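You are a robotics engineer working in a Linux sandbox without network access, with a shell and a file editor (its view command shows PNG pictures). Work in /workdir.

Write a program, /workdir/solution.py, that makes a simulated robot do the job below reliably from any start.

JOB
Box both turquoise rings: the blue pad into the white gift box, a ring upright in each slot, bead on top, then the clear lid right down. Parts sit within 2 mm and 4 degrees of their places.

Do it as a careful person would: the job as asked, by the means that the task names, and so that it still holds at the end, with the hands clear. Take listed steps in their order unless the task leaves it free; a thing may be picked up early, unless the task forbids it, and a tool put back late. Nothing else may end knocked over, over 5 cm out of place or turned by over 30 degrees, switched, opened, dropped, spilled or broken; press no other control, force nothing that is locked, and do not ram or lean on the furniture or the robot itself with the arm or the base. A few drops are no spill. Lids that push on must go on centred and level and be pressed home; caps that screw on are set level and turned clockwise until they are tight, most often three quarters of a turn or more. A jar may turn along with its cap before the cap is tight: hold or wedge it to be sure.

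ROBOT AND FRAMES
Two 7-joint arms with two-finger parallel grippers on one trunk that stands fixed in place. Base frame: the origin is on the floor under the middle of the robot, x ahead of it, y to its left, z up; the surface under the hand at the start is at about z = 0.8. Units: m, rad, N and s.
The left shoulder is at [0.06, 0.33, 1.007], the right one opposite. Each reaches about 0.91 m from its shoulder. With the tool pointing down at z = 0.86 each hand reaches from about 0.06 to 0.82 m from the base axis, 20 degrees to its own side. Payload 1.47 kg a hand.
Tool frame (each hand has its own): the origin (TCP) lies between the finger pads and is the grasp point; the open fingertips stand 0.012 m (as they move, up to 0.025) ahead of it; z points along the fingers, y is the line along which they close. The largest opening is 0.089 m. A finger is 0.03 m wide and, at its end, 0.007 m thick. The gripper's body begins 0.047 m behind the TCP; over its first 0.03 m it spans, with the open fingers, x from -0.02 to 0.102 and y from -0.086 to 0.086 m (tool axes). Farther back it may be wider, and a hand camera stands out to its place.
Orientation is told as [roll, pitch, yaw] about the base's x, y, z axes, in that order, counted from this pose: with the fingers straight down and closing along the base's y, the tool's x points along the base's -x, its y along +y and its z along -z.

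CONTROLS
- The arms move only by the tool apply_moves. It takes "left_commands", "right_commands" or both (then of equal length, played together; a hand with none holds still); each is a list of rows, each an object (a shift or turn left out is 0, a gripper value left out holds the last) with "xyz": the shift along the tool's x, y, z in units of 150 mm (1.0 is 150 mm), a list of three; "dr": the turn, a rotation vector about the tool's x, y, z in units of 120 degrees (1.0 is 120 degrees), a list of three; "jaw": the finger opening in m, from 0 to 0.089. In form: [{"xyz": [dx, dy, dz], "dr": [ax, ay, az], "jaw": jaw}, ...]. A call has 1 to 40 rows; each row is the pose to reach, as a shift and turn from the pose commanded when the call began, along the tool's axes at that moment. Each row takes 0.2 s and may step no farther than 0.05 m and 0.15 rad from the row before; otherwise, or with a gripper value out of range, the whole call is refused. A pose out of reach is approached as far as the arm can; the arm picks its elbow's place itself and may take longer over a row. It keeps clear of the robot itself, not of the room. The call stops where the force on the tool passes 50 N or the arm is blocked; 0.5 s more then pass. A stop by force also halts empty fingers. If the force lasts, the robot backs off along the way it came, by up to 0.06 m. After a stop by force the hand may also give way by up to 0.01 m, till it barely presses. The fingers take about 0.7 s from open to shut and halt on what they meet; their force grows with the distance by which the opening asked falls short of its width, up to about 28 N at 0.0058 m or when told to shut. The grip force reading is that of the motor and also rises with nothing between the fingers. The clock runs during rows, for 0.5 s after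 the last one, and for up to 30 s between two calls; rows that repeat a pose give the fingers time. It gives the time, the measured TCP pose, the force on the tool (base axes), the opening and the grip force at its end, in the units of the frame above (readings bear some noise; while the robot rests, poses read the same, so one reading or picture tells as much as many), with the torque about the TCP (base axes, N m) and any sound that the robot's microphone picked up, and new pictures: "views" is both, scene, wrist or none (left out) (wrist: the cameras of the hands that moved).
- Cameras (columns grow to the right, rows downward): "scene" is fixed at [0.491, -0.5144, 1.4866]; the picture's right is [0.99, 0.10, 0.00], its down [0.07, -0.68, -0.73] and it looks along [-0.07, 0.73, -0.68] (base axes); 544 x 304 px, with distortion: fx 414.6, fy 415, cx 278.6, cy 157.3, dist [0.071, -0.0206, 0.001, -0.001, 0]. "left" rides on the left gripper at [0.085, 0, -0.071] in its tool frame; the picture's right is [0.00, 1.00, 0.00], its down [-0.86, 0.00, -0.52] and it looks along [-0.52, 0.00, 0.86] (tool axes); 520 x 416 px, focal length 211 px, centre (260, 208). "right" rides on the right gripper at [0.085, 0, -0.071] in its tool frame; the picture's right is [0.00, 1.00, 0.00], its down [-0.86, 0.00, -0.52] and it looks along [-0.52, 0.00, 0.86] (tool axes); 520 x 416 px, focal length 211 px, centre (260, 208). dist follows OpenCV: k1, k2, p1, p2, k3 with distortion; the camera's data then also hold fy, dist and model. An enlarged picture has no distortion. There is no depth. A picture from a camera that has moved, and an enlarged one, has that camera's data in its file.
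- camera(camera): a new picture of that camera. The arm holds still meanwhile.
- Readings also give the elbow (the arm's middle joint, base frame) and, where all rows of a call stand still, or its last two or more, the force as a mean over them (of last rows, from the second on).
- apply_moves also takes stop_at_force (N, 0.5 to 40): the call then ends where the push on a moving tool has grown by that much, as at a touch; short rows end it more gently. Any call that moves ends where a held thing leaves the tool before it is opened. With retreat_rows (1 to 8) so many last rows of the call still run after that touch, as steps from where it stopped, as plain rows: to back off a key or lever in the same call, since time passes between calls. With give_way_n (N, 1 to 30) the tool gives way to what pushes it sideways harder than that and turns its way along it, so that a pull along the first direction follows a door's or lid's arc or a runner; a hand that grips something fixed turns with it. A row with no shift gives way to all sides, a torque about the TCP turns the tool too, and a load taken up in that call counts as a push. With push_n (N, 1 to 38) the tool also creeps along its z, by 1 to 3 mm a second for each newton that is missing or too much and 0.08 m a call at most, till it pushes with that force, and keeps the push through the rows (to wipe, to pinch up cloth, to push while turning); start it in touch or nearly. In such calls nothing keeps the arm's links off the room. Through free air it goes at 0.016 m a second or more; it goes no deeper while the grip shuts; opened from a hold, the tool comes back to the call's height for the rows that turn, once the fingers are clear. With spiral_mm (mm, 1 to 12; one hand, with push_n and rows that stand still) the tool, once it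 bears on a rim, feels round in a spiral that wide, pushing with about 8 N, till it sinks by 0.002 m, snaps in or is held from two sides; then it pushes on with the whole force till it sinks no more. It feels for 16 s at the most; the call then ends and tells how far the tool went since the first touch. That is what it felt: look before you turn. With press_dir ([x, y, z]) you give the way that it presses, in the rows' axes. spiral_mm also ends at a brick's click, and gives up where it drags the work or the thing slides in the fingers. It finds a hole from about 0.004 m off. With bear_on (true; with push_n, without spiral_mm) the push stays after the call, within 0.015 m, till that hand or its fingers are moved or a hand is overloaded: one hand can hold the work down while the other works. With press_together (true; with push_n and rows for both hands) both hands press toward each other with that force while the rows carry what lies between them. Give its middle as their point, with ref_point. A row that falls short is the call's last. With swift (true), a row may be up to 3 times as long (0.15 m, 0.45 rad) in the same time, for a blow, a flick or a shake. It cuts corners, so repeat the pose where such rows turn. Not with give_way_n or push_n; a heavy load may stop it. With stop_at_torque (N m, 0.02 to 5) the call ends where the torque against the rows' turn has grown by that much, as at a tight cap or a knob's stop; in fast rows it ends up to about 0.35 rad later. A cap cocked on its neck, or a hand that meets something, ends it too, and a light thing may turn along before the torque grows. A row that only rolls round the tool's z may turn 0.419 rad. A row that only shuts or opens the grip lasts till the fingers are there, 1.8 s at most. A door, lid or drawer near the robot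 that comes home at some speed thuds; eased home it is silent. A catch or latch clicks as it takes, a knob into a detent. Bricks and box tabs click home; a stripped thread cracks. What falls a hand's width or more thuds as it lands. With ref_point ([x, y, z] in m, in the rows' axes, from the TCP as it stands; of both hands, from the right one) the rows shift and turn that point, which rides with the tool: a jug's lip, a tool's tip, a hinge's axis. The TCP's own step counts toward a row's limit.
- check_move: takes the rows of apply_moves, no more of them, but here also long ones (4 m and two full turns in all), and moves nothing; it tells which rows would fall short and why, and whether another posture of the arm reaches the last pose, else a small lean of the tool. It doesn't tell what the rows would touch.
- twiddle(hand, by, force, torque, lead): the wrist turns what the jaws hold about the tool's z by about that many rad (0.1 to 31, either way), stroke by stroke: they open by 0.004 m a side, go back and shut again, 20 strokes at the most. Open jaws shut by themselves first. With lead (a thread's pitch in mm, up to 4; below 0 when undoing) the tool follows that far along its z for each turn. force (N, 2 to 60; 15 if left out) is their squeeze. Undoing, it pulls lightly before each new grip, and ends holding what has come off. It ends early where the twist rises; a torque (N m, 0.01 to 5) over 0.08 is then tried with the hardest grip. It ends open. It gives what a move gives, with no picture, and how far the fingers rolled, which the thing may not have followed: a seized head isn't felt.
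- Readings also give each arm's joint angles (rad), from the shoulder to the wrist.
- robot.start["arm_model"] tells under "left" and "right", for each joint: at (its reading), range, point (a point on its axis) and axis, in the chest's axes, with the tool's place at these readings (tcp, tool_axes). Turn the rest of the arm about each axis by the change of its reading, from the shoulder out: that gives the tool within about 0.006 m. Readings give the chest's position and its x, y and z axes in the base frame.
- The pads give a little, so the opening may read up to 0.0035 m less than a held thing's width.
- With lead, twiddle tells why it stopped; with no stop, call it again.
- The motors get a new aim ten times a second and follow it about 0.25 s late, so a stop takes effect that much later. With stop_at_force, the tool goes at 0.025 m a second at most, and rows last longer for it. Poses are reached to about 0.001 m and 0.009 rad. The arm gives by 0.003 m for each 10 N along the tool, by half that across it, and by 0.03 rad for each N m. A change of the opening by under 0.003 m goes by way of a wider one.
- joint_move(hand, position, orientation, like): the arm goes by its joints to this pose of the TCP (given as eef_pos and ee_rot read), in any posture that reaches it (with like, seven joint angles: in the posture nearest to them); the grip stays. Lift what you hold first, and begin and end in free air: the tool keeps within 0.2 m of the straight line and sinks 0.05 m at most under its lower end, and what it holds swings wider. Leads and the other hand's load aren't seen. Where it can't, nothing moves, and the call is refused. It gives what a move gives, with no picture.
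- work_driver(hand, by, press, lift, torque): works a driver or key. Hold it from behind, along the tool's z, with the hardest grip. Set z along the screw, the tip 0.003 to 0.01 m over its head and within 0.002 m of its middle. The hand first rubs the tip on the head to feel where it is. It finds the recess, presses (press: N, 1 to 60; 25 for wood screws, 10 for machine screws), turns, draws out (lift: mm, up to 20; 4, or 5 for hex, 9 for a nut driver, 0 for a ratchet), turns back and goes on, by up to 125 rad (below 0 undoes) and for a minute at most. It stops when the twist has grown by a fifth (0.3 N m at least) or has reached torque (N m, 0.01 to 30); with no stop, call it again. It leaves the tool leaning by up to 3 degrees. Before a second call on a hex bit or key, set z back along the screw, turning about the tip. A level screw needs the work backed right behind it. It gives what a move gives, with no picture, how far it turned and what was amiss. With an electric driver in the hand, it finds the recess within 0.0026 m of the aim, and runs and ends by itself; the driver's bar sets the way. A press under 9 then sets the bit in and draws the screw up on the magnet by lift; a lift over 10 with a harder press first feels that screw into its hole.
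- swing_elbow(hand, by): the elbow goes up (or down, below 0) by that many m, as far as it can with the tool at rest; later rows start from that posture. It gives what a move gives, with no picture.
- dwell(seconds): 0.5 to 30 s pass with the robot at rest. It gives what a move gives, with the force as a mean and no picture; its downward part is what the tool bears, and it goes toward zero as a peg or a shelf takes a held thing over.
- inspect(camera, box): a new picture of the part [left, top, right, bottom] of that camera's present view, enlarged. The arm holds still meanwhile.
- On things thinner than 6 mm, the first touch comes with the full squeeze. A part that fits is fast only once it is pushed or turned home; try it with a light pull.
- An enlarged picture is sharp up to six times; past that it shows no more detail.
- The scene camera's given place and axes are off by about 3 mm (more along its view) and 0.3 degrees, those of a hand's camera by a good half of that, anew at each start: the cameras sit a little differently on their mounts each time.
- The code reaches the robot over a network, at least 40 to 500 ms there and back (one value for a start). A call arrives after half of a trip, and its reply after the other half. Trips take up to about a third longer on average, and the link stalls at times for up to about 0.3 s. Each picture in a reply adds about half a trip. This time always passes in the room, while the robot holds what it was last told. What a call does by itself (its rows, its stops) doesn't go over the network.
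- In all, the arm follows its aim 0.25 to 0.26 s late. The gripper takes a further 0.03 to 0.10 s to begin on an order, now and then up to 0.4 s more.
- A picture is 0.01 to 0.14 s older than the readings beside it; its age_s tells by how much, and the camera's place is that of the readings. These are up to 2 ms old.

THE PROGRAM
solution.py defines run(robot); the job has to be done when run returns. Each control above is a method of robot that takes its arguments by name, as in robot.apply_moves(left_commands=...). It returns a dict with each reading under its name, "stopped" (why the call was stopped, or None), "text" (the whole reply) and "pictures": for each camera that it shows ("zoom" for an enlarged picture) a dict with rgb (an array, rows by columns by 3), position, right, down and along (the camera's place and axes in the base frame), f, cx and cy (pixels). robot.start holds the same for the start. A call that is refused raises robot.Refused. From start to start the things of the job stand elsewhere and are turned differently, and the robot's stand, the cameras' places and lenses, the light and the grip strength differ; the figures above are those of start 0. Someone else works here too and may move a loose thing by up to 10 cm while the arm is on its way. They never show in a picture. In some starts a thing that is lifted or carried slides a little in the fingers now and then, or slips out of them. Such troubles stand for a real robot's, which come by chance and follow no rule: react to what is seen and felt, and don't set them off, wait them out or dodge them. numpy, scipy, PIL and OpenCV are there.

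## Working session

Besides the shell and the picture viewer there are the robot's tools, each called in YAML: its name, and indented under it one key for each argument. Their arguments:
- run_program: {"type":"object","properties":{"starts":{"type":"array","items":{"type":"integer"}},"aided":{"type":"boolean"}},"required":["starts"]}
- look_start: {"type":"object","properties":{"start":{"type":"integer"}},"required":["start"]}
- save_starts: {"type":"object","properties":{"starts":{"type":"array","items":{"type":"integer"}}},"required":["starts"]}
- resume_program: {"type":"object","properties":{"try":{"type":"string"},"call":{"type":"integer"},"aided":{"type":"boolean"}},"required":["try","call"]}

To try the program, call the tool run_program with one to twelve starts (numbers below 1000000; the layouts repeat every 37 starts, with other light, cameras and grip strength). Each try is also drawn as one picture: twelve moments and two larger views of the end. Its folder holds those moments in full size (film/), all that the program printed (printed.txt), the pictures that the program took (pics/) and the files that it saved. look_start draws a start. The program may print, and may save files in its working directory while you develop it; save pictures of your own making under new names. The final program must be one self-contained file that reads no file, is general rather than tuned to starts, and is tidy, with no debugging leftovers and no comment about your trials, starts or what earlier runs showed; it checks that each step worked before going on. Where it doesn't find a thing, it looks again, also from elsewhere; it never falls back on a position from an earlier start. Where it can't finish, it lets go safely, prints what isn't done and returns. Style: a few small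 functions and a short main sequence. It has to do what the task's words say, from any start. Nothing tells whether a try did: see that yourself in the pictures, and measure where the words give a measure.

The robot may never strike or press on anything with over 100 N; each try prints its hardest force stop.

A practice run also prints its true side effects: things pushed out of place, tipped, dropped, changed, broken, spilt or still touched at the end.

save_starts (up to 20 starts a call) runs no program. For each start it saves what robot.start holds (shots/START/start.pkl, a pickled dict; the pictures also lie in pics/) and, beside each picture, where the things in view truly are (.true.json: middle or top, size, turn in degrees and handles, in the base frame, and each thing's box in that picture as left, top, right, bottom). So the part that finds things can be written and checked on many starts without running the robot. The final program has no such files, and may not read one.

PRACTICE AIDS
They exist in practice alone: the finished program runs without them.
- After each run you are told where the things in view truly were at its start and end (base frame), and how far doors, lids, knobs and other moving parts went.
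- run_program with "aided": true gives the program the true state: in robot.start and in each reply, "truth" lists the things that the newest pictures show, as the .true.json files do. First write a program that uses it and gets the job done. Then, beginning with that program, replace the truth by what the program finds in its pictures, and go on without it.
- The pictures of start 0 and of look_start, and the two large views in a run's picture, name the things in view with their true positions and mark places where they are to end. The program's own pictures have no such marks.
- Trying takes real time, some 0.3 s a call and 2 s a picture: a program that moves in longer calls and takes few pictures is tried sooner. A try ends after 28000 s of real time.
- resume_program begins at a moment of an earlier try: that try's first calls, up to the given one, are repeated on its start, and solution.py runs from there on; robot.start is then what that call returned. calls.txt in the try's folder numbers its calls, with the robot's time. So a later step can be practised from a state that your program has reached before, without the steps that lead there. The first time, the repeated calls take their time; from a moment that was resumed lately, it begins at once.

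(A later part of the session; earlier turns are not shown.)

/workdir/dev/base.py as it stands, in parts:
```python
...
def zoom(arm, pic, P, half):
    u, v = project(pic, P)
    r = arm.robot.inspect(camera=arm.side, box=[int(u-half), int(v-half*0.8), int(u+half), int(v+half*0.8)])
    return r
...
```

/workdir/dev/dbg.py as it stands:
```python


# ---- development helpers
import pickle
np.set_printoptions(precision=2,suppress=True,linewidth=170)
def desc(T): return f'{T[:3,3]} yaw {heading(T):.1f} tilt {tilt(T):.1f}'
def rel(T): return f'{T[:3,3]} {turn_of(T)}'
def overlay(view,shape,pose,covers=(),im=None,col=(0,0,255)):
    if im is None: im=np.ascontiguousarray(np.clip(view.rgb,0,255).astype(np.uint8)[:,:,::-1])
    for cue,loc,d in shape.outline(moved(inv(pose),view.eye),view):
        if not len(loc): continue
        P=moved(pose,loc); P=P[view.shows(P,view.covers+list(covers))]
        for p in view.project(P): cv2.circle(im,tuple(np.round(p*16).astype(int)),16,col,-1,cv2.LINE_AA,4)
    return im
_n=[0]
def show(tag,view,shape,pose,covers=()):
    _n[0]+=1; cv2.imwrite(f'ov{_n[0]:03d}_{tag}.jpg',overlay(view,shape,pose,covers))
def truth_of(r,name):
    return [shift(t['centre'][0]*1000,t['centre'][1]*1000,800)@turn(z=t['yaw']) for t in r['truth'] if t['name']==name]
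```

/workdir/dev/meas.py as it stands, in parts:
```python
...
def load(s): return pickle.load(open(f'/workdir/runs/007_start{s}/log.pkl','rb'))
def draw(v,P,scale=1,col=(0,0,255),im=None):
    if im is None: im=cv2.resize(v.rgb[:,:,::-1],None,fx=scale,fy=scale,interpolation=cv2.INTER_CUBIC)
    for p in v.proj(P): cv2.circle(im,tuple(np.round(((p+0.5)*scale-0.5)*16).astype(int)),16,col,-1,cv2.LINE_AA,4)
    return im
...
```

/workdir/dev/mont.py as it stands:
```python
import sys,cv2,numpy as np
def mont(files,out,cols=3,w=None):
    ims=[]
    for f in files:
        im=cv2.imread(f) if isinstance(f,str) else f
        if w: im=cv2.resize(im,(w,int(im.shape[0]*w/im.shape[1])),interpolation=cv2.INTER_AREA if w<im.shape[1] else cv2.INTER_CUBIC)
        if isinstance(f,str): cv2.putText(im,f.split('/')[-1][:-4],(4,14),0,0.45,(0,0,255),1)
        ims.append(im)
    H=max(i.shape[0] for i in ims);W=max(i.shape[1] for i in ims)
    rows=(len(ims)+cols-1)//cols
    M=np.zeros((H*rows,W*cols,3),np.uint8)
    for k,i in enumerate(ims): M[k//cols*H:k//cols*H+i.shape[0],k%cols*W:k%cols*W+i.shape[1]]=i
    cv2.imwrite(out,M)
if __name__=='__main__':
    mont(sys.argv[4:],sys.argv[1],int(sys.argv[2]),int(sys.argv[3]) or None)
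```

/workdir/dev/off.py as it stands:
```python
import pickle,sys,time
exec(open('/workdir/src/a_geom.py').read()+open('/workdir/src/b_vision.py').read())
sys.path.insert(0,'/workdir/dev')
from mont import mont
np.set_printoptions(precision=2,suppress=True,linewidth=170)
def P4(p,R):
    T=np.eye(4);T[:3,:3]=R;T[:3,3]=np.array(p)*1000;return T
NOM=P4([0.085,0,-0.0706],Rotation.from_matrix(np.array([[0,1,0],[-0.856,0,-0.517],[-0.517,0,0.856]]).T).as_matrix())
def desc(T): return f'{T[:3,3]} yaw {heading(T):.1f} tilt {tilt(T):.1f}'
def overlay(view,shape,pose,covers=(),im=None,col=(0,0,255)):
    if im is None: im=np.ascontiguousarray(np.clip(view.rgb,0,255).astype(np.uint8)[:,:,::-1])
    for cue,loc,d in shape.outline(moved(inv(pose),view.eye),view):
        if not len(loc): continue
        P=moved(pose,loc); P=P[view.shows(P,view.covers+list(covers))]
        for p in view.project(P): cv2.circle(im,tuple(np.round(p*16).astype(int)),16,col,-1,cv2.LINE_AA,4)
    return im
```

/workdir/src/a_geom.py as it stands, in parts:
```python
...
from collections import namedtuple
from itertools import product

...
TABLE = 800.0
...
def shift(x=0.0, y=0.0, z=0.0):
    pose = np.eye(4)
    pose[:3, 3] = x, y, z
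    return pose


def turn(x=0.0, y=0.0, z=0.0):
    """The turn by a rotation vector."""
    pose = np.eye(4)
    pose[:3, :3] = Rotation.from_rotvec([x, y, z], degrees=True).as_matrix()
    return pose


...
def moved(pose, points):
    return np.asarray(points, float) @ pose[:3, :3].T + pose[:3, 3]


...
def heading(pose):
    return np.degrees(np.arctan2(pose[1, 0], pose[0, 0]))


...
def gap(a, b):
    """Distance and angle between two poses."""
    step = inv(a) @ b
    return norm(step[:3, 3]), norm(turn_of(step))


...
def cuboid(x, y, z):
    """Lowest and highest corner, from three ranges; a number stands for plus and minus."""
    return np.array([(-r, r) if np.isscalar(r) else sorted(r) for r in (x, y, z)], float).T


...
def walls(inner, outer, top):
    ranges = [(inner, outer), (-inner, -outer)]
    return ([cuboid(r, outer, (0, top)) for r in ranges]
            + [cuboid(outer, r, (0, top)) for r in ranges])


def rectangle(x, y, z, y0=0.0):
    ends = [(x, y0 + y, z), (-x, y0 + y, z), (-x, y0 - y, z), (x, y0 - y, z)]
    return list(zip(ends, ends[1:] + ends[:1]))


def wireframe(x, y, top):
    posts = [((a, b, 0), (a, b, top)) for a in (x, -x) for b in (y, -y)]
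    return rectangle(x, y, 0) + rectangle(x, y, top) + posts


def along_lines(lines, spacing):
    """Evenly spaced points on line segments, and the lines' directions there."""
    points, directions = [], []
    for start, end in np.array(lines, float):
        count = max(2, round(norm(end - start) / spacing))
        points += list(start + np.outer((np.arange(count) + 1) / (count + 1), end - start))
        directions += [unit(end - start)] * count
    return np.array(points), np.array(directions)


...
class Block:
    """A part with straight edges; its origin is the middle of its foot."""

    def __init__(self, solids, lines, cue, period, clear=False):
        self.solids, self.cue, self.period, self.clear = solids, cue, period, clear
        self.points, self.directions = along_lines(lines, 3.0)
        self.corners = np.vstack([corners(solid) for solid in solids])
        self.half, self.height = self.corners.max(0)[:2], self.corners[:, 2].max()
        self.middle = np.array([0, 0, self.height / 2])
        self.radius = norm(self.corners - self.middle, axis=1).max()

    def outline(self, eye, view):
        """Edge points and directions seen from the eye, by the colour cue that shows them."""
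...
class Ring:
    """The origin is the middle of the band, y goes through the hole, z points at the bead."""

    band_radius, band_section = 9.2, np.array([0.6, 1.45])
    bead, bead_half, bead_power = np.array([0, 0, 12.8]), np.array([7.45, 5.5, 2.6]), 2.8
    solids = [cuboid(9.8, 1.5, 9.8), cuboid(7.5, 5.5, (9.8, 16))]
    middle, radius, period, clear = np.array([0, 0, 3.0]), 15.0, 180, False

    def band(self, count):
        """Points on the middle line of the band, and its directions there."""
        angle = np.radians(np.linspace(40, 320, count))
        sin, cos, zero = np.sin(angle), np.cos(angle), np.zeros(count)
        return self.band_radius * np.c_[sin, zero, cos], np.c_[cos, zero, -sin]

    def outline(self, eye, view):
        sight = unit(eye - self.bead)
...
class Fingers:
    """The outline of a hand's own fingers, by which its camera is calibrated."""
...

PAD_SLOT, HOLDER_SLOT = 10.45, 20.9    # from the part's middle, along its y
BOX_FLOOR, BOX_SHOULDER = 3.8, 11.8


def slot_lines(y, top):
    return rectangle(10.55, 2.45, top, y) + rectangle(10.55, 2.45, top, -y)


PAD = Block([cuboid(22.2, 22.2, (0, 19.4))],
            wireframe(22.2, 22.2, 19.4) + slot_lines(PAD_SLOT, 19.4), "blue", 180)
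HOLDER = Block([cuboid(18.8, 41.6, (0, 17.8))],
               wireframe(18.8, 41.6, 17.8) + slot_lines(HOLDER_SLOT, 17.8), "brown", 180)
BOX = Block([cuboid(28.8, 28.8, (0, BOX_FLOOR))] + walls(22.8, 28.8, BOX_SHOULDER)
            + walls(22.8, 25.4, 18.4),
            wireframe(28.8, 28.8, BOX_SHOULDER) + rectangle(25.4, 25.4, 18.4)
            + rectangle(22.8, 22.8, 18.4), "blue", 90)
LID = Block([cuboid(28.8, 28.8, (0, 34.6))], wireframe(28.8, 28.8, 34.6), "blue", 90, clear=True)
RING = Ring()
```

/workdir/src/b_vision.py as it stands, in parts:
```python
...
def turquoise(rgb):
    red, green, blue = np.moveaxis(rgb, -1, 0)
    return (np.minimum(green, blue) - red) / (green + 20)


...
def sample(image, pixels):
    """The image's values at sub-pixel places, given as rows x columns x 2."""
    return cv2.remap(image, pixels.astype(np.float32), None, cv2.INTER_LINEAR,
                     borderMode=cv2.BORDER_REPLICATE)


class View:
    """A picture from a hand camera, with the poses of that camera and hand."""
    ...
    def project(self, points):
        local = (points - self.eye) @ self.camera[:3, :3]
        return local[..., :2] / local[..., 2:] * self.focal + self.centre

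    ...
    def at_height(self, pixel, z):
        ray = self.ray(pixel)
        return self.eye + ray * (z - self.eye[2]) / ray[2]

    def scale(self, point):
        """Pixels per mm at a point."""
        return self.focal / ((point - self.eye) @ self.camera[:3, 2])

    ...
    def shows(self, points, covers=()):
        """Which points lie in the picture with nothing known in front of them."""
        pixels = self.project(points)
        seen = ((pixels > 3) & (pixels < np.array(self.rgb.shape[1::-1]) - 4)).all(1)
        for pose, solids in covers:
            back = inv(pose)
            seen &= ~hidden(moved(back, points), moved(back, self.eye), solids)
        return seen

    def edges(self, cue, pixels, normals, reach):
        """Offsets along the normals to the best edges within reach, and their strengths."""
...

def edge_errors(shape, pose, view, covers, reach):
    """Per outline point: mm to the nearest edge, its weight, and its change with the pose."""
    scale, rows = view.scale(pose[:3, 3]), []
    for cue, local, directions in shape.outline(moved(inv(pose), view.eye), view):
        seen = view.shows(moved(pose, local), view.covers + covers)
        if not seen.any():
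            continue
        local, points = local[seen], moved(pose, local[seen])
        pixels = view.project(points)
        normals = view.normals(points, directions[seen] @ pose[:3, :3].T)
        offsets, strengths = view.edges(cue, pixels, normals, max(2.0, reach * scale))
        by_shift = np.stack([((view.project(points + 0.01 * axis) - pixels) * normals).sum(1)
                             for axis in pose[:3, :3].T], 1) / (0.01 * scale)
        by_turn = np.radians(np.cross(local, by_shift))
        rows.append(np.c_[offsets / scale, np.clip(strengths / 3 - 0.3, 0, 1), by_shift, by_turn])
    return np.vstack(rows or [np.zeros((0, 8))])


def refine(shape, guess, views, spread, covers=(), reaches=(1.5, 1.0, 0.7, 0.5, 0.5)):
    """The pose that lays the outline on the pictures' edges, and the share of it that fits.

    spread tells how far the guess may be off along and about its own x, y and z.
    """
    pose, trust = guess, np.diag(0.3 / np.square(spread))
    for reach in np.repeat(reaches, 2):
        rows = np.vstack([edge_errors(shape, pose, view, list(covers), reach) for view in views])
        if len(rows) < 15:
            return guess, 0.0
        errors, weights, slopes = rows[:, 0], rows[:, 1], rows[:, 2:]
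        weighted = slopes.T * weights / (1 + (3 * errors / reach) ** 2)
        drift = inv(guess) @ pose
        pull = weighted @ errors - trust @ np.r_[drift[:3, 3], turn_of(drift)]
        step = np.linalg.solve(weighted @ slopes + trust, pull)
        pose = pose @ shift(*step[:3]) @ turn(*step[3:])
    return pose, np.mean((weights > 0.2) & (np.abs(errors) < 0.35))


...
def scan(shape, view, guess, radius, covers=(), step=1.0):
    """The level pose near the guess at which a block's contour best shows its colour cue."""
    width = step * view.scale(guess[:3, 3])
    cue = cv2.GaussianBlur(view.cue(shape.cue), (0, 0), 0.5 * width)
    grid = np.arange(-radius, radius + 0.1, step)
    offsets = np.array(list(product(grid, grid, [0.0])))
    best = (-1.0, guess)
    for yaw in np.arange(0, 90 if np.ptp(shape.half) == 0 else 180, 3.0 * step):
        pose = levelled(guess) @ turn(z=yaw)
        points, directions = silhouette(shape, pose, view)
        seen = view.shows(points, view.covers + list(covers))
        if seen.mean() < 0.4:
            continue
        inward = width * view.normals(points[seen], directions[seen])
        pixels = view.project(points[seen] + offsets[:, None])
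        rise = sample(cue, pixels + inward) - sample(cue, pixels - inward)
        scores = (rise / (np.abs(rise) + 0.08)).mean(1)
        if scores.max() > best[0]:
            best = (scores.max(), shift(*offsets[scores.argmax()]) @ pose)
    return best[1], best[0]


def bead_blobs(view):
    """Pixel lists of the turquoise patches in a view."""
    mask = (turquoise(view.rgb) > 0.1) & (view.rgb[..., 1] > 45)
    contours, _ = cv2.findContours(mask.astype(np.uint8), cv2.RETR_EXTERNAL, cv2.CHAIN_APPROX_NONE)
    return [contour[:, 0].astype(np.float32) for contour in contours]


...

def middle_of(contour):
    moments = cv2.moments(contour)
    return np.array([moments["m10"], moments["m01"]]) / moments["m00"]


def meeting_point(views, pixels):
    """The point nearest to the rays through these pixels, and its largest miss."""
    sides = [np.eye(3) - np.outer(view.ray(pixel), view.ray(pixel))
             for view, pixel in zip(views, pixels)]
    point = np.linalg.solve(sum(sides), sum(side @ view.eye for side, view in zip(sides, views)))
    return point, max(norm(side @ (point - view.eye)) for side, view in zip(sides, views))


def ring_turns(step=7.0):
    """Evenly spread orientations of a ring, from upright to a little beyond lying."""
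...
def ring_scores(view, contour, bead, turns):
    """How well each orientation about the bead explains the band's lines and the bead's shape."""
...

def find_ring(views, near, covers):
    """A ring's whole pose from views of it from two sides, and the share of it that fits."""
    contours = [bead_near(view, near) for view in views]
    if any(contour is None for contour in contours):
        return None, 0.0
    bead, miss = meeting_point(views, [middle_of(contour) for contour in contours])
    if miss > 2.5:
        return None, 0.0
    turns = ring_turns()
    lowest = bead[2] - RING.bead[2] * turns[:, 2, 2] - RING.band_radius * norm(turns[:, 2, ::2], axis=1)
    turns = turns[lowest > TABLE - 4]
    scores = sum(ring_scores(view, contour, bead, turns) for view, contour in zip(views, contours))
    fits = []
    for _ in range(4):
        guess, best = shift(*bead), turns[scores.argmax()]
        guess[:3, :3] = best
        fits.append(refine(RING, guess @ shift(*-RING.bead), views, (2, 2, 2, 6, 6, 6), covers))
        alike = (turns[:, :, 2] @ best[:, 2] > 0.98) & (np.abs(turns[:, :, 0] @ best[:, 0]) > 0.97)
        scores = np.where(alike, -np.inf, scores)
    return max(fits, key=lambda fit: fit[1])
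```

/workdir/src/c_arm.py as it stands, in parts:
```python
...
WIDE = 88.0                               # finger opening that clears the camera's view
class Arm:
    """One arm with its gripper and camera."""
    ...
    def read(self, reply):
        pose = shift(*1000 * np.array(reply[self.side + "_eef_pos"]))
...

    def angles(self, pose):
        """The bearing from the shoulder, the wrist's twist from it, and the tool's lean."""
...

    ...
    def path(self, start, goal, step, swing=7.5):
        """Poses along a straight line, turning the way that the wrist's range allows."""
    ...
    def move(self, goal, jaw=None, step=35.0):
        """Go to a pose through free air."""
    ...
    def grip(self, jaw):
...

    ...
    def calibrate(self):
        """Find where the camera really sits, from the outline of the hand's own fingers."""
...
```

View /workdir/view/a.png

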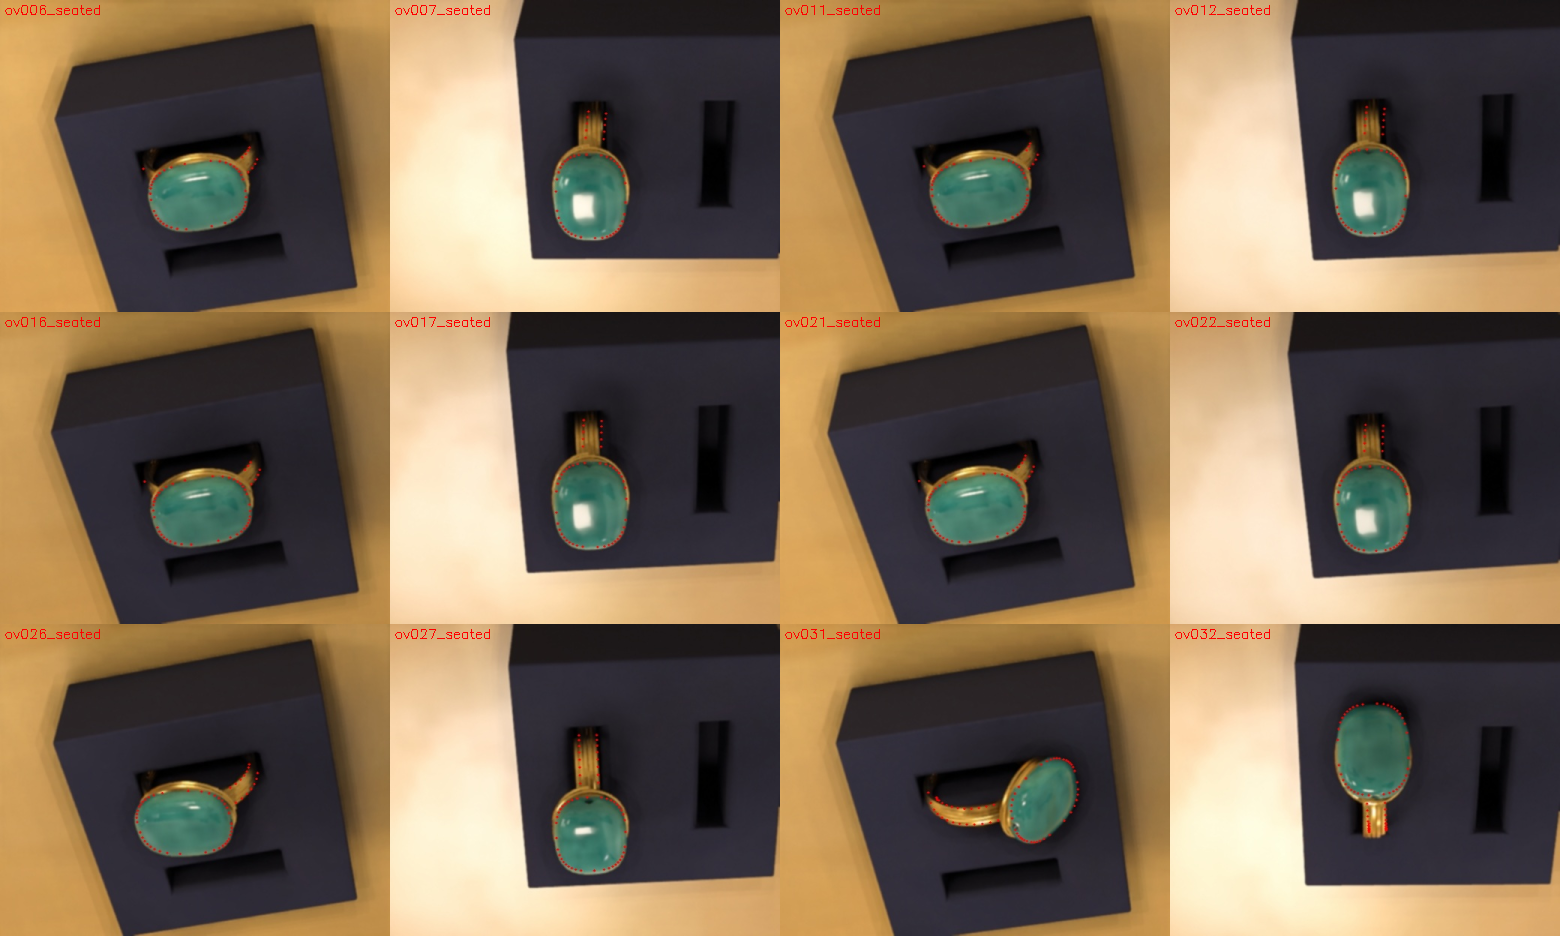

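```bash
cd /workdir && ls runs/011_start3/pics/*.png | sed -n 4,14p; python3 - <<'E'
import sys,glob,cv2; sys.path.insert(0,'dev')
from mont import mont
f=sorted(glob.glob('runs/011_start3/pics/*zoom.png'))
ims=[cv2.imread(x)[30:386,60:460] for x in (f[2],f[3],f[4],f[7],f[9],f[14])]
mont(ims,'view/a.png',3,520)
E
```

```text
runs/011_start3/pics/005_zoom.png
runs/011_start3/pics/007_zoom.png
runs/011_start3/pics/012_zoom.png
runs/011_start3/pics/016_zoom.png
runs/011_start3/pics/036_zoom.png
runs/011_start3/pics/040_zoom.png
runs/011_start3/pics/055_zoom.png
runs/011_start3/pics/057_zoom.png
runs/011_start3/pics/060_zoom.png
runs/011_start3/pics/072_zoom.png
runs/011_start3/pics/075_zoom.png
```

View /workdir/view/a.png

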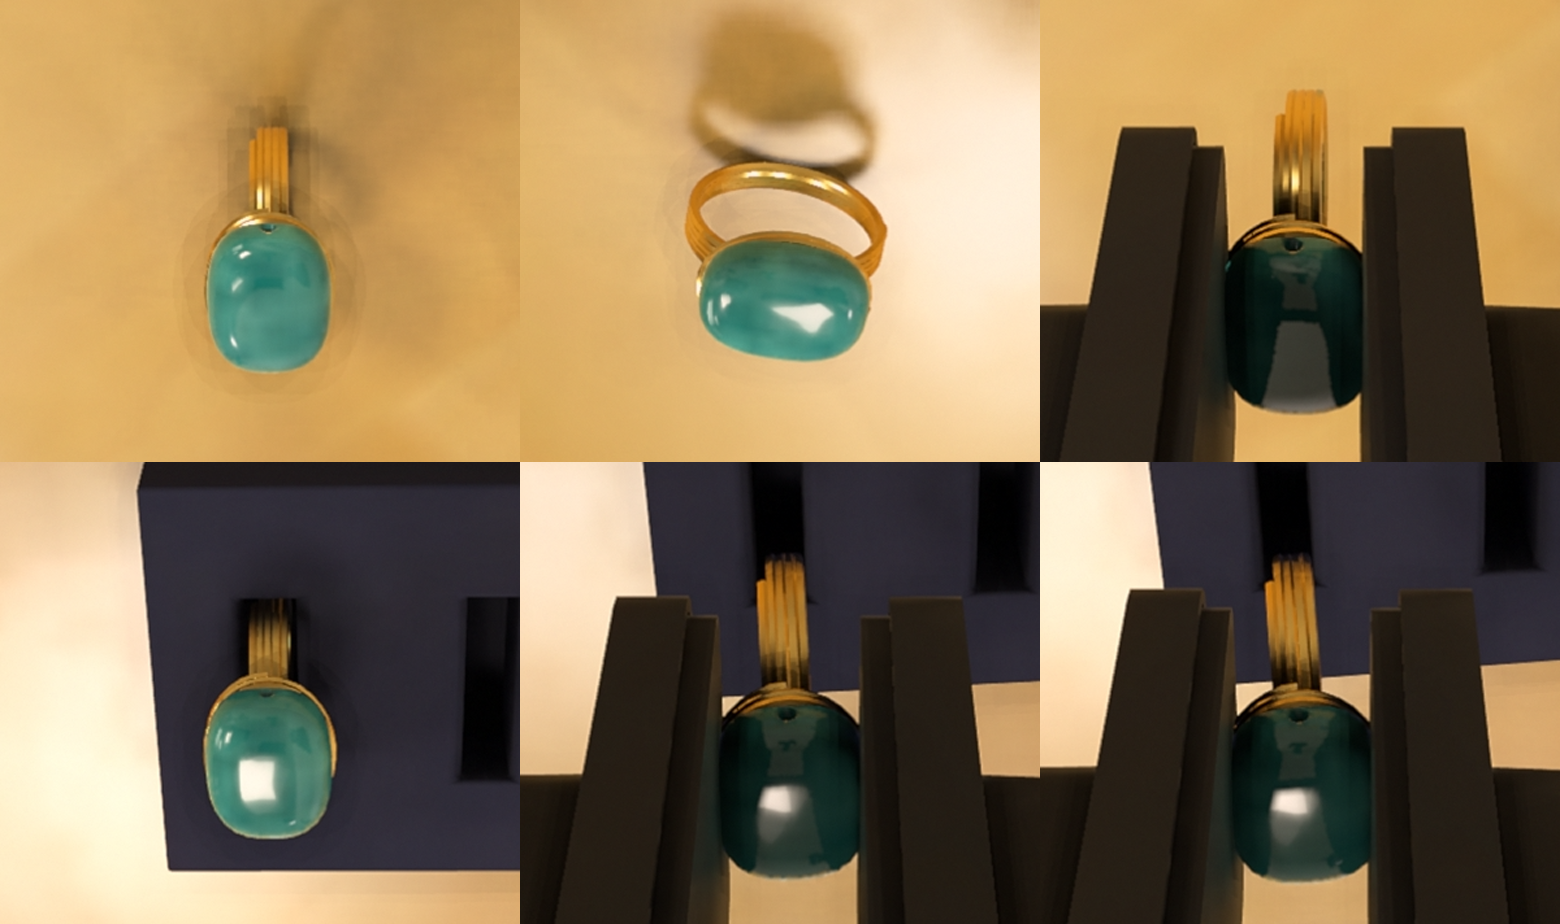

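```bash
cd /workdir && python3 - <<'E'
s=open('src/a_geom.py').read()
s=s.replace("from itertools import product","from itertools import combinations, product")
s=s.replace('''def along_lines(''','''def surface(solids, spacing=4.0):
    """Points spread over the faces of solids."""
    points = []
    for solid in solids:
        grid = np.array(list(product(*(np.linspace(low, high, int((high - low) / spacing) + 2)
                                       for low, high in solid.T))))
        points.append(grid[((grid == solid[0]) | (grid == solid[1])).any(1)])
    return np.vstack(points)


def along_lines(''')
s=s.replace('''    def __init__(self, solids, lines, cue, period, clear=False):
        self.solids, self.cue, self.period, self.clear = solids, cue, period, clear
''','''    def __init__(self, solids, lines, cue, clear=False, fixed=False):
        self.solids, self.cue, self.clear, self.fixed = solids, cue, clear, fixed
''')
s=s.replace('''        self.radius = norm(self.corners - self.middle, axis=1).max()
''','''        self.radius = norm(self.corners - self.middle, axis=1).max()
        self.skin = surface([cuboid(*self.half + 0.3, (0, self.height + 0.3))])
''')
s=s.replace('''    middle, radius, period, clear = np.array([0, 0, 3.0]), 15.0, 180, False
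''','''    skin = surface(solids)
    middle, radius, clear = np.array([0, 0, 3.0]), 15.0, False
''')
a=s.index('PAD_SLOT, HOLDER_SLOT')
s=s[:a]+'''PAD_SLOT, HOLDER_SLOT = 10.45, 20.9    # from the part's middle, along its y
SLOT_DEPTH, BOX_FLOOR, BOX_SHOULDER, BOX_RIM = 11.0, 3.8, 11.8, 18.4


def slot_lines(y, top):
    return rectangle(10.55, 2.45, top, y) + rectangle(10.55, 2.45, top, -y)


PAD = Block([cuboid(22.2, 22.2, (0, 19.4))],
            wireframe(22.2, 22.2, 19.4) + slot_lines(PAD_SLOT, 19.4), "blue")
HOLDER = Block([cuboid(18.8, 41.6, (0, 17.8))],
               wireframe(18.8, 41.6, 17.8) + slot_lines(HOLDER_SLOT, 17.8), "brown", fixed=True)
BOX = Block([cuboid(28.8, 28.8, (0, BOX_FLOOR))] + walls(22.8, 28.8, BOX_SHOULDER)
            + walls(22.8, 25.4, BOX_RIM),
            wireframe(28.8, 28.8, BOX_SHOULDER) + rectangle(25.4, 25.4, BOX_RIM)
            + rectangle(22.8, 22.8, BOX_RIM), "blue", fixed=True)
LID = Block([cuboid(28.8, 28.8, (0, 34.6))], wireframe(28.8, 28.8, 34.6), "blue", clear=True)
RING = Ring()
'''
open('src/a_geom.py','w').write(s)

s=open('src/b_vision.py').read()
s=s.replace('''        seen = ((pixels > 3) & (pixels < np.array(self.rgb.shape[1::-1]) - 4)).all(1)
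''','''        seen = ((pixels > 3) & (pixels < np.array(self.rgb.shape[1::-1]) - 4)).all(1)
        seen &= (points - self.eye) @ self.camera[:3, 2] > 0
''')
s=s.replace('''def edge_errors(''','''Fit = namedtuple("Fit", "pose quality")    # quality: the share of the outline that lies on edges


def best(fits):
    return max(fits, key=lambda fit: fit.quality, default=Fit(None, 0.0))


def edge_errors(''')
s=s.replace('''    """The pose that lays the outline on the pictures' edges, and the share of it that fits.
''','''    """The pose near a guess that lays the outline on the pictures' edges.
''')
s=s.replace("            return guess, 0.0","            return Fit(guess, 0.0)").replace("    return pose, np.mean((weights > 0.2) & (np.abs(errors) < 0.35))","    return Fit(pose, np.mean((weights > 0.2) & (np.abs(errors) < 0.35)))")
s=s.replace("    best = (-1.0, guess)\n","    fits = [Fit(guess, -1.0)]\n").replace('''        if scores.max() > best[0]:
            best = (scores.max(), shift(*offsets[scores.argmax()]) @ pose)
    return best[1], best[0]
''','''        fits.append(Fit(shift(*offsets[scores.argmax()]) @ pose, scores.max()))
    return best(fits)


def search(shape, view, height, covers):
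    """The likeliest poses of a block anywhere on the table in a view, best first."""
    tiles = np.array(list(product(range(360, 830, 42), range(-420, 421, 42), [height])), float)
    cue, fits = cv2.GaussianBlur(view.cue(shape.cue), (0, 0), 1.5), []
    for tile in tiles[view.shows(tiles)]:
        if np.ptp(sample(cue, view.project(tile + surface([cuboid(40, 40, 0)], 9))[None])) > 0.15:
            fits.append(scan(shape, view, shift(*tile), 21, covers, step=3.0))
    poses = []
    for pose, score in sorted(fits, key=lambda fit: -fit.quality):
        if score > 0.2 and all(gap(pose, other)[0] > 25 for other in poses):
            poses.append(pose)
    return poses


def scattered(shape, guess, count, distance, angle):
    """Poses strewn round a guess."""
    draws = np.random.default_rng(0).uniform(-1, 1, (count, 6))
    return [guess @ shift(*shape.middle + distance * draw[:3]) @ turn(*angle * draw[3:])
            @ shift(*-shape.middle) for draw in draws]


def fit_block(shape, guess, views, covers):
    """A block's pose within some 15 mm of a guess; the slots tell how a pad is turned."""
    spread = (2, 2, 0.1, 0.1, 0.1, 3) if shape.fixed else (2, 2, 2, 2, 2, 3)
    if shape.fixed:
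        guess = shift(*guess[:2, 3], TABLE + 0.3) @ turn(z=heading(guess))
    fit = refine(shape, guess, views, spread, covers)
    if fit.quality < 0.8:
        start = scan(shape, views[-1], guess, 15, covers).pose
        fit = best([fit, refine(shape, start, views, spread, covers)])
    if fit.quality < 0.65 and not shape.fixed:
        fit = best([fit] + [refine(shape, start, views, (5, 5, 5, 8, 8, 8), covers, WIDE_REACHES)
                            for start in scattered(shape, start, 24, 6, 15)])
    if shape is PAD:
        fit = best([fit, refine(shape, fit.pose @ turn(z=90), views, spread, covers)])
    return fit
''')
s=s.replace('''def best(fits):''','''WIDE_REACHES = (5, 3, 1.5, 0.7, 0.5)


def best(fits):''').replace('edges\n\n\nWIDE_REACHES','edges\nWIDE_REACHES')
a=s.index('def bead_blobs'); b=s.index('def middle_of')
s=s[:a]+'''def beads_in(view, height):
    """The contours of the turquoise patches that have a bead's size at about this height."""
    mask = (turquoise(view.rgb) > 0.1) & (view.rgb[..., 1] > 45)
    contours, _ = cv2.findContours(mask.astype(np.uint8), cv2.RETR_EXTERNAL, cv2.CHAIN_APPROX_NONE)
    hulls = [cv2.convexHull(contour)[:, 0].astype(np.float32) for contour in contours]
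    return [hull for hull in hulls
            if 25 < cv2.contourArea(hull) / view.scale(view.at_height(hull[0], height)) ** 2 < 280]


'''+s[b:]
a=s.index('def find_ring')
s=s[:a]+'''def locate_bead(views, near, taken):
    """The bead nearest to a point, apart from those taken, and its contours in two views."""
    finds = []
    for contours in product(*(beads_in(view, near[2]) for view in views)):
        bead, miss = meeting_point(views, [middle_of(contour) for contour in contours])
        if miss < 2 and TABLE < bead[2] < TABLE + 65 and all(norm(bead - t) > 8 for t in taken):
            finds.append((bead, contours))
    return min(finds, key=lambda find: norm(find[0] - near), default=(None, None))


def at_rest(fit, views, covers):
    """The ring set exactly upright or lying, as it rests by itself, if the pictures agree."""
    for up in (0, 0, 1), (0, 0.988, 0.156), (0, -0.988, 0.156):
        swing = np.degrees(np.cross(up, fit.pose[2, :3]))
        if fit.pose[2, :3] @ up > 0 and norm(swing) < 8:
            guess = fit.pose @ shift(*RING.bead) @ turn(*swing) @ shift(*-RING.bead)
            rested = refine(RING, guess, views, (1, 1, 1, *0.05 + 3 * np.round(np.abs(up))), covers)
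            if rested.quality > fit.quality - 0.08:
                return rested
    return fit


def fit_ring(views, near, taken, covers):
    """A ring's whole pose from views of it from two sides."""
    bead, contours = locate_bead(views, near, taken)
    if bead is None:
        return Fit(None, 0.0)
    turns = ring_turns()
    sink = RING.bead[2] * turns[:, 2, 2] + RING.band_radius * norm(turns[:, 2, ::2], axis=1)
    turns = turns[bead[2] - sink > TABLE - 4]
    scores = sum(ring_scores(view, contour, bead, turns) for view, contour in zip(views, contours))
    fits = []
    for _ in range(5):
        guess = shift(*bead)
        guess[:3, :3] = turns[scores.argmax()]
        fit = refine(RING, guess @ shift(*-RING.bead), views, (2, 2, 2, 6, 6, 6), covers)
        fits.append(fit)
        alike = (turns[:, :, 2] @ guess[:3, 2] > 0.98) & (abs(turns[:, :, 0] @ guess[:3, 0]) > 0.97)
        scores = np.where(alike, -np.inf, scores)
    return at_rest(best(fits), views, covers)
'''
open('src/b_vision.py','w').write(s)
E
cat > dev/t3.py <<'E'
exec(open('/workdir/dev/off.py').read())
for s in (9,5,24,4):
    log=pickle.load(open(f'runs/007_start{s}/log.pkl','rb')); mount={}
    for side in ('left','right'):
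        es=[e for e in log if e['tag']=='fingers' and e['side']==side]; vs=[]
        for e in (es[1],es[4]):
            v=View(e['pic'],NOM,np.eye(4),e['opening']*1000); v.covers=[]; vs.append(v)
        T,q=refine(Fingers(),np.eye(4),vs,(4,4,4,0.15,0.15,0.15),reaches=(7,5,3,1.5,0.7,0.5))
        mount[side]=inv(T)@NOM
    def mk(e): T=P4(e['pos'],e['R']); return View(e['pic'],T@mount[e['side']],T,e['opening']*1000)
    H=[e for e in log if e['tag']=='ring holder'][0]['truth']; H=shift(*np.array(H['centre'][:2])*1000,800)@turn(z=H['yaw'])
    es=[e for e in log if e['tag']=='turquoise ring']
    for i in range(0,len(es),4):
        for pair in((0,1),(1,2),(0,2),(1,3),(2,3)):
            vs=[mk(es[i+k]) for k in pair]; t=es[i]['truth'];t0=time.time()
            p,q=fit_ring(vs,np.array(t['centre'])*1000,[],[(H,HOLDER.solids)])
            print(s,'ring',t['yaw'],t['tilt'],pair,p is not None and desc(p),p is not None and moved(p,RING.bead),round(q,2),round(time.time()-t0,2))
E
python3 dev/t3.py
cat > dev/t4.py <<'E'
exec(open('/workdir/dev/off.py').read())
import json
SH={'gift box':BOX,'slotted pad':PAD,'clear lid':LID,'ring holder':HOLDER}
DOWN=np.diag([-1.,1,-1])
for s in map(int,sys.argv[1:]):
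    d=pickle.load(open(f'shots/{s}/start.pkl','rb'))
    for side in ('right',):
        p=d['pictures'][side]; T=P4(d[side+'_eef_pos'],Rotation.from_euler('xyz',d[side+'_ee_rot']).as_matrix()@DOWN)
        v=View(p,T@NOM,T,88.6); th=json.load(open(f'shots/{s}/pics/000_{side}.true.json'))['things']
        out=[];t0=time.time()
        for n,sh in SH.items():
            t=[x for x in th if x['name']==n]
            if not t: continue
            c=np.array(t[0]['centre'])*1000; ps=search(sh,v,800,[])
            k=[i for i,q in enumerate(ps) if norm(q[:2,3]-c[:2])<12]
            out.append(f"{n}: rank {k[:1]}/{len(ps)} vis {v.shows(c+sh.corners-sh.middle,v.covers).mean():.1f}")
        bs=[v.at_height(middle_of(h),818)[:2] for h in beads_in(v,818)]
        rs=[round(min([norm(b-np.array(x['centre'][:2])*1000) for b in bs]+[999])) for x in th if x['name']=='turquoise ring']
        print(s,side,'; '.join(out),'beads',len(bs),rs,round(time.time()-t0,1))
E
python3 dev/t4.py 0 1 2 3 4 5 6 7 8 9 10 11
```

```text
9 ring -4.0 81 (0, 1) [ 423.87 -163.28  803.09] yaw -3.0 tilt 81.0 [ 424.54 -150.65  805.09] 0.9 1.33
9 ring -4.0 81 (1, 2) [ 423.63 -163.36  803.13] yaw 176.5 tilt 81.0 [ 424.4  -150.74  805.12] 0.86 0.95
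9 ring -4.0 81 (0, 2) [ 423.63 -163.28  803.81] yaw -3.4 tilt 81.0 [ 424.37 -150.66  805.81] 0.84 1.0
9 ring -4.0 81 (1, 3) [ 423.5  -163.14  803.49] yaw -3.4 tilt 81.0 [ 424.25 -150.52  805.49] 0.88 1.1
9 ring -4.0 81 (2, 3) [ 423.59 -163.26  803.65] yaw 176.8 tilt 81.0 [ 424.3  -150.64  805.65] 0.86 1.1
9 ring -109.0 0 (0, 1) [494.83 -93.41 816.62] yaw 70.9 tilt 0.0 [494.83 -93.41 829.42] 0.97 1.4
9 ring -109.0 0 (1, 2) [494.76 -93.31 816.9 ] yaw 69.8 tilt 0.0 [494.76 -93.31 829.7 ] 0.99 1.36
9 ring -109.0 0 (0, 2) [494.72 -93.42 816.75] yaw 69.6 tilt 0.0 [494.72 -93.42 829.55] 1.0 1.44
9 ring -109.0 0 (1, 3) [494.75 -93.1  816.87] yaw 73.9 tilt 0.0 [494.75 -93.1  829.67] 0.92 1.5
9 ring -109.0 0 (2, 3) [494.78 -93.23 816.68] yaw 69.6 tilt 0.0 [494.78 -93.23 829.48] 1.0 1.29
5 ring -130.0 0 (0, 1) [ 416.45 -105.25  809.62] yaw 49.0 tilt 0.0 [ 416.45 -105.25  822.42] 0.98 1.56
5 ring -130.0 0 (1, 2) [ 416.54 -105.44  809.46] yaw 50.0 tilt 0.0 [ 416.54 -105.44  822.26] 0.9 1.45
5 ring -130.0 0 (0, 2) [ 416.31 -105.42  810.1 ] yaw 48.1 tilt 0.0 [ 416.31 -105.42  822.9 ] 0.93 1.4
5 ring -130.0 0 (1, 3) [ 416.61 -105.46  809.39] yaw 48.7 tilt 0.0 [ 416.61 -105.46  822.19] 0.99 1.43
5 ring -130.0 0 (2, 3) [ 416.42 -105.79  809.12] yaw 47.9 tilt 0.0 [ 416.42 -105.79  821.92] 0.96 1.22
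5 ring 175.0 20 (0, 1) [514.04  -3.13 810.87] yaw -2.4 tilt 28.0 [511.36  -8.5  822.18] 0.93 1.03
5 ring 175.0 20 (1, 2) [513.87  -4.72 810.79] yaw -4.2 tilt 20.6 [511.02  -8.21 822.77] 0.92 1.26
5 ring 175.0 20 (0, 2) [513.73  -4.95 810.77] yaw 175.0 tilt 20.3 [511.06  -8.49 822.78] 0.94 1.29
5 ring 175.0 20 (1, 3) [514.1   -4.76 810.38] yaw 175.3 tilt 20.6 [511.35  -8.31 822.36] 0.98 1.25
5 ring 175.0 20 (2, 3) [513.76  -5.13 809.73] yaw -4.5 tilt 20.1 [511.14  -8.67 821.75] 0.97 1.23
24 ring -161.0 0 (0, 1) [510.04  70.8  810.02] yaw 18.2 tilt 0.0 [510.04  70.8  822.82] 0.97 1.4
24 ring -161.0 0 (1, 2) [510.04  70.89 809.77] yaw 22.6 tilt 0.0 [510.04  70.89 822.57] 0.9 0.97
24 ring -161.0 0 (0, 2) [510.09  70.81 810.03] yaw 20.1 tilt 0.0 [510.09  70.81 822.83] 0.91 1.23
24 ring -161.0 0 (1, 3) [509.95  70.84 809.95] yaw 18.6 tilt 0.0 [509.95  70.84 822.75] 0.96 0.8
24 ring -161.0 0 (2, 3) [509.97  70.83 809.95] yaw 18.3 tilt 0.0 [509.97  70.83 822.75] 0.98 0.81
24 ring -82.0 81 (0, 1) [606.68 -27.07 802.94] yaw 98.2 tilt 81.0 [619.19 -25.28 804.94] 0.82 0.64
24 ring -82.0 81 (1, 2) [606.5  -27.16 802.91] yaw 97.3 tilt 81.0 [619.04 -25.55 804.9 ] 0.79 0.84
24 ring -82.0 81 (0, 2) [606.46 -27.1  803.55] yaw 97.5 tilt 81.0 [619.   -25.45 805.54] 0.84 0.92
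24 ring -82.0 81 (1, 3) [606.3  -26.88 803.33] yaw 97.7 tilt 81.0 [618.83 -25.18 805.32] 0.84 0.73
24 ring -82.0 81 (2, 3) [606.44 -27.05 803.53] yaw 97.4 tilt 81.0 [618.98 -25.42 805.52] 0.84 0.74
4 ring -49.0 0 (0, 1) [451.09  62.87 808.85] yaw 130.5 tilt 0.0 [451.09  62.87 821.65] 0.97 1.04
4 ring -49.0 0 (1, 2) [450.9   62.91 809.01] yaw 131.0 tilt 0.0 [450.9   62.91 821.81] 0.96 0.79
4 ring -49.0 0 (0, 2) [450.85  62.91 809.66] yaw 130.0 tilt 0.0 [450.85  62.91 822.46] 0.91 0.75
4 ring -49.0 0 (1, 3) [450.74  62.73 809.37] yaw 132.0 tilt 0.0 [450.74  62.73 822.17] 0.93 0.79
4 ring -49.0 0 (2, 3) [450.81  63.02 809.58] yaw 129.9 tilt 0.0 [450.81  63.02 822.38] 0.98 0.77
4 ring -97.0 0 (0, 1) [545.28 -26.57 816.8 ] yaw 81.9 tilt 0.0 [545.28 -26.57 829.6 ] 0.98 0.75
4 ring -97.0 0 (1, 2) [545.43 -26.74 816.47] yaw 81.4 tilt 0.0 [545.43 -26.74 829.27] 0.99 0.76
4 ring -97.0 0 (0, 2) [545.38 -26.6  816.85] yaw 81.2 tilt 0.0 [545.38 -26.6  829.65] 0.97 0.8
4 ring -97.0 0 (1, 3) [545.25 -26.61 816.78] yaw 82.0 tilt 0.0 [545.25 -26.61 829.58] 0.99 0.94
4 ring -97.0 0 (2, 3) [545.41 -26.5  817.23] yaw 81.4 tilt 0.0 [545.41 -26.5  830.03] 0.98 0.79
0 right gift box: rank [0]/56 vis 0.5; slotted pad: rank [0]/65 vis 1.0; clear lid: rank [0]/50 vis 1.0; ring holder: rank [0]/28 vis 1.0 beads 3 [4, 5] 36.1
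1 right gift box: rank [0]/49 vis 0.8; slotted pad: rank [0]/61 vis 1.0; clear lid: rank [0]/52 vis 1.0; ring holder: rank [0]/30 vis 1.0 beads 2 [2, 194] 44.2
2 right gift box: rank [0]/48 vis 0.8; slotted pad: rank [0]/54 vis 1.0; clear lid: rank [0]/39 vis 1.0; ring holder: rank [0]/24 vis 1.0 beads 2 [1, 1] 37.9
3 right gift box: rank [0]/63 vis 1.0; slotted pad: rank []/64 vis 0.6; clear lid: rank [9]/62 vis 1.0; ring holder: rank [0]/38 vis 1.0 beads 2 [302, 320] 50.6
4 right gift box: rank [0]/55 vis 1.0; slotted pad: rank [0]/64 vis 0.8; clear lid: rank [1]/56 vis 1.0; ring holder: rank [1]/31 vis 1.0 beads 4 [4, 12] 33.8
5 right gift box: rank [0]/57 vis 0.5; slotted pad: rank [0]/61 vis 1.0; clear lid: rank [1]/50 vis 1.0; ring holder: rank [0]/29 vis 1.0 beads 3 [6, 5] 30.6
6 right gift box: rank [1]/57 vis 0.2; slotted pad: rank [0]/62 vis 1.0; clear lid: rank [2]/44 vis 1.0; ring holder: rank [0]/27 vis 1.0 beads 1 [4, 96] 45.0
7 right gift box: rank [1]/49 vis 1.0; slotted pad: rank [0]/57 vis 1.0; clear lid: rank [2]/50 vis 1.0; ring holder: rank [0]/29 vis 1.0 beads 2 [3, 166] 41.1
8 right gift box: rank [0]/56 vis 1.0; slotted pad: rank [0]/59 vis 1.0; clear lid: rank [0]/51 vis 1.0; ring holder: rank [0]/32 vis 1.0 beads 2 [10, 5] 42.9
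9 right gift box: rank [1]/44 vis 1.0; slotted pad: rank []/48 vis 0.2; clear lid: rank [2]/43 vis 1.0; ring holder: rank [0]/30 vis 1.0 beads 6 [109, 11] 35.2
10 right gift box: rank [0]/60 vis 1.0; slotted pad: rank [0]/55 vis 1.0; clear lid: rank [0]/53 vis 1.0; ring holder: rank [0]/30 vis 1.0 beads 0 [999, 999] 35.7
11 right gift box: rank [0]/61 vis 1.0; slotted pad: rank [2]/62 vis 0.4; clear lid: rank [1]/43 vis 1.0; ring holder: rank [0]/26 vis 0.8 beads 2 [4, 130] 31.5
```

```bash
cd /workdir && cat > dev/e8.py <<'E'
def run(robot):
    arms=[Arm(robot,s) for s in('left','right')]; log=[]
    for a in arms: a.move(a.rest)
    for a in arms:
        for k,(x,y,z,tw) in enumerate(((500,110,200,25),(620,40,200,130))):
            if k==1 and a.side=='left': continue
            p=shift(x,y*a.sign,TABLE+z); b=a.angles(p@DOWN)[0]
            a.move(p@turn(z=b+a.sign*tw)@DOWN,jaw=WIDE)
            if k==0:
                q=a.calibrate(); print(a.side,'cal',round(q,2),a.mount[:3,3]); a.grip(WIDE)
            r=robot.camera(camera=a.side)
            log.append(dict(side=a.side,k=k,pic=r['pictures'][a.side],cam=a.pose@a.mount,tool=a.pose,truth=r['truth']))
        a.move(a.rest)
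    pickle.dump(log,open('log.pkl','wb'))
E
cat src/a_geom.py src/b_vision.py src/c_arm.py dev/dbg.py dev/e8.py > solution.py; python3 -c "import solution"
```

```text
(no output)
```

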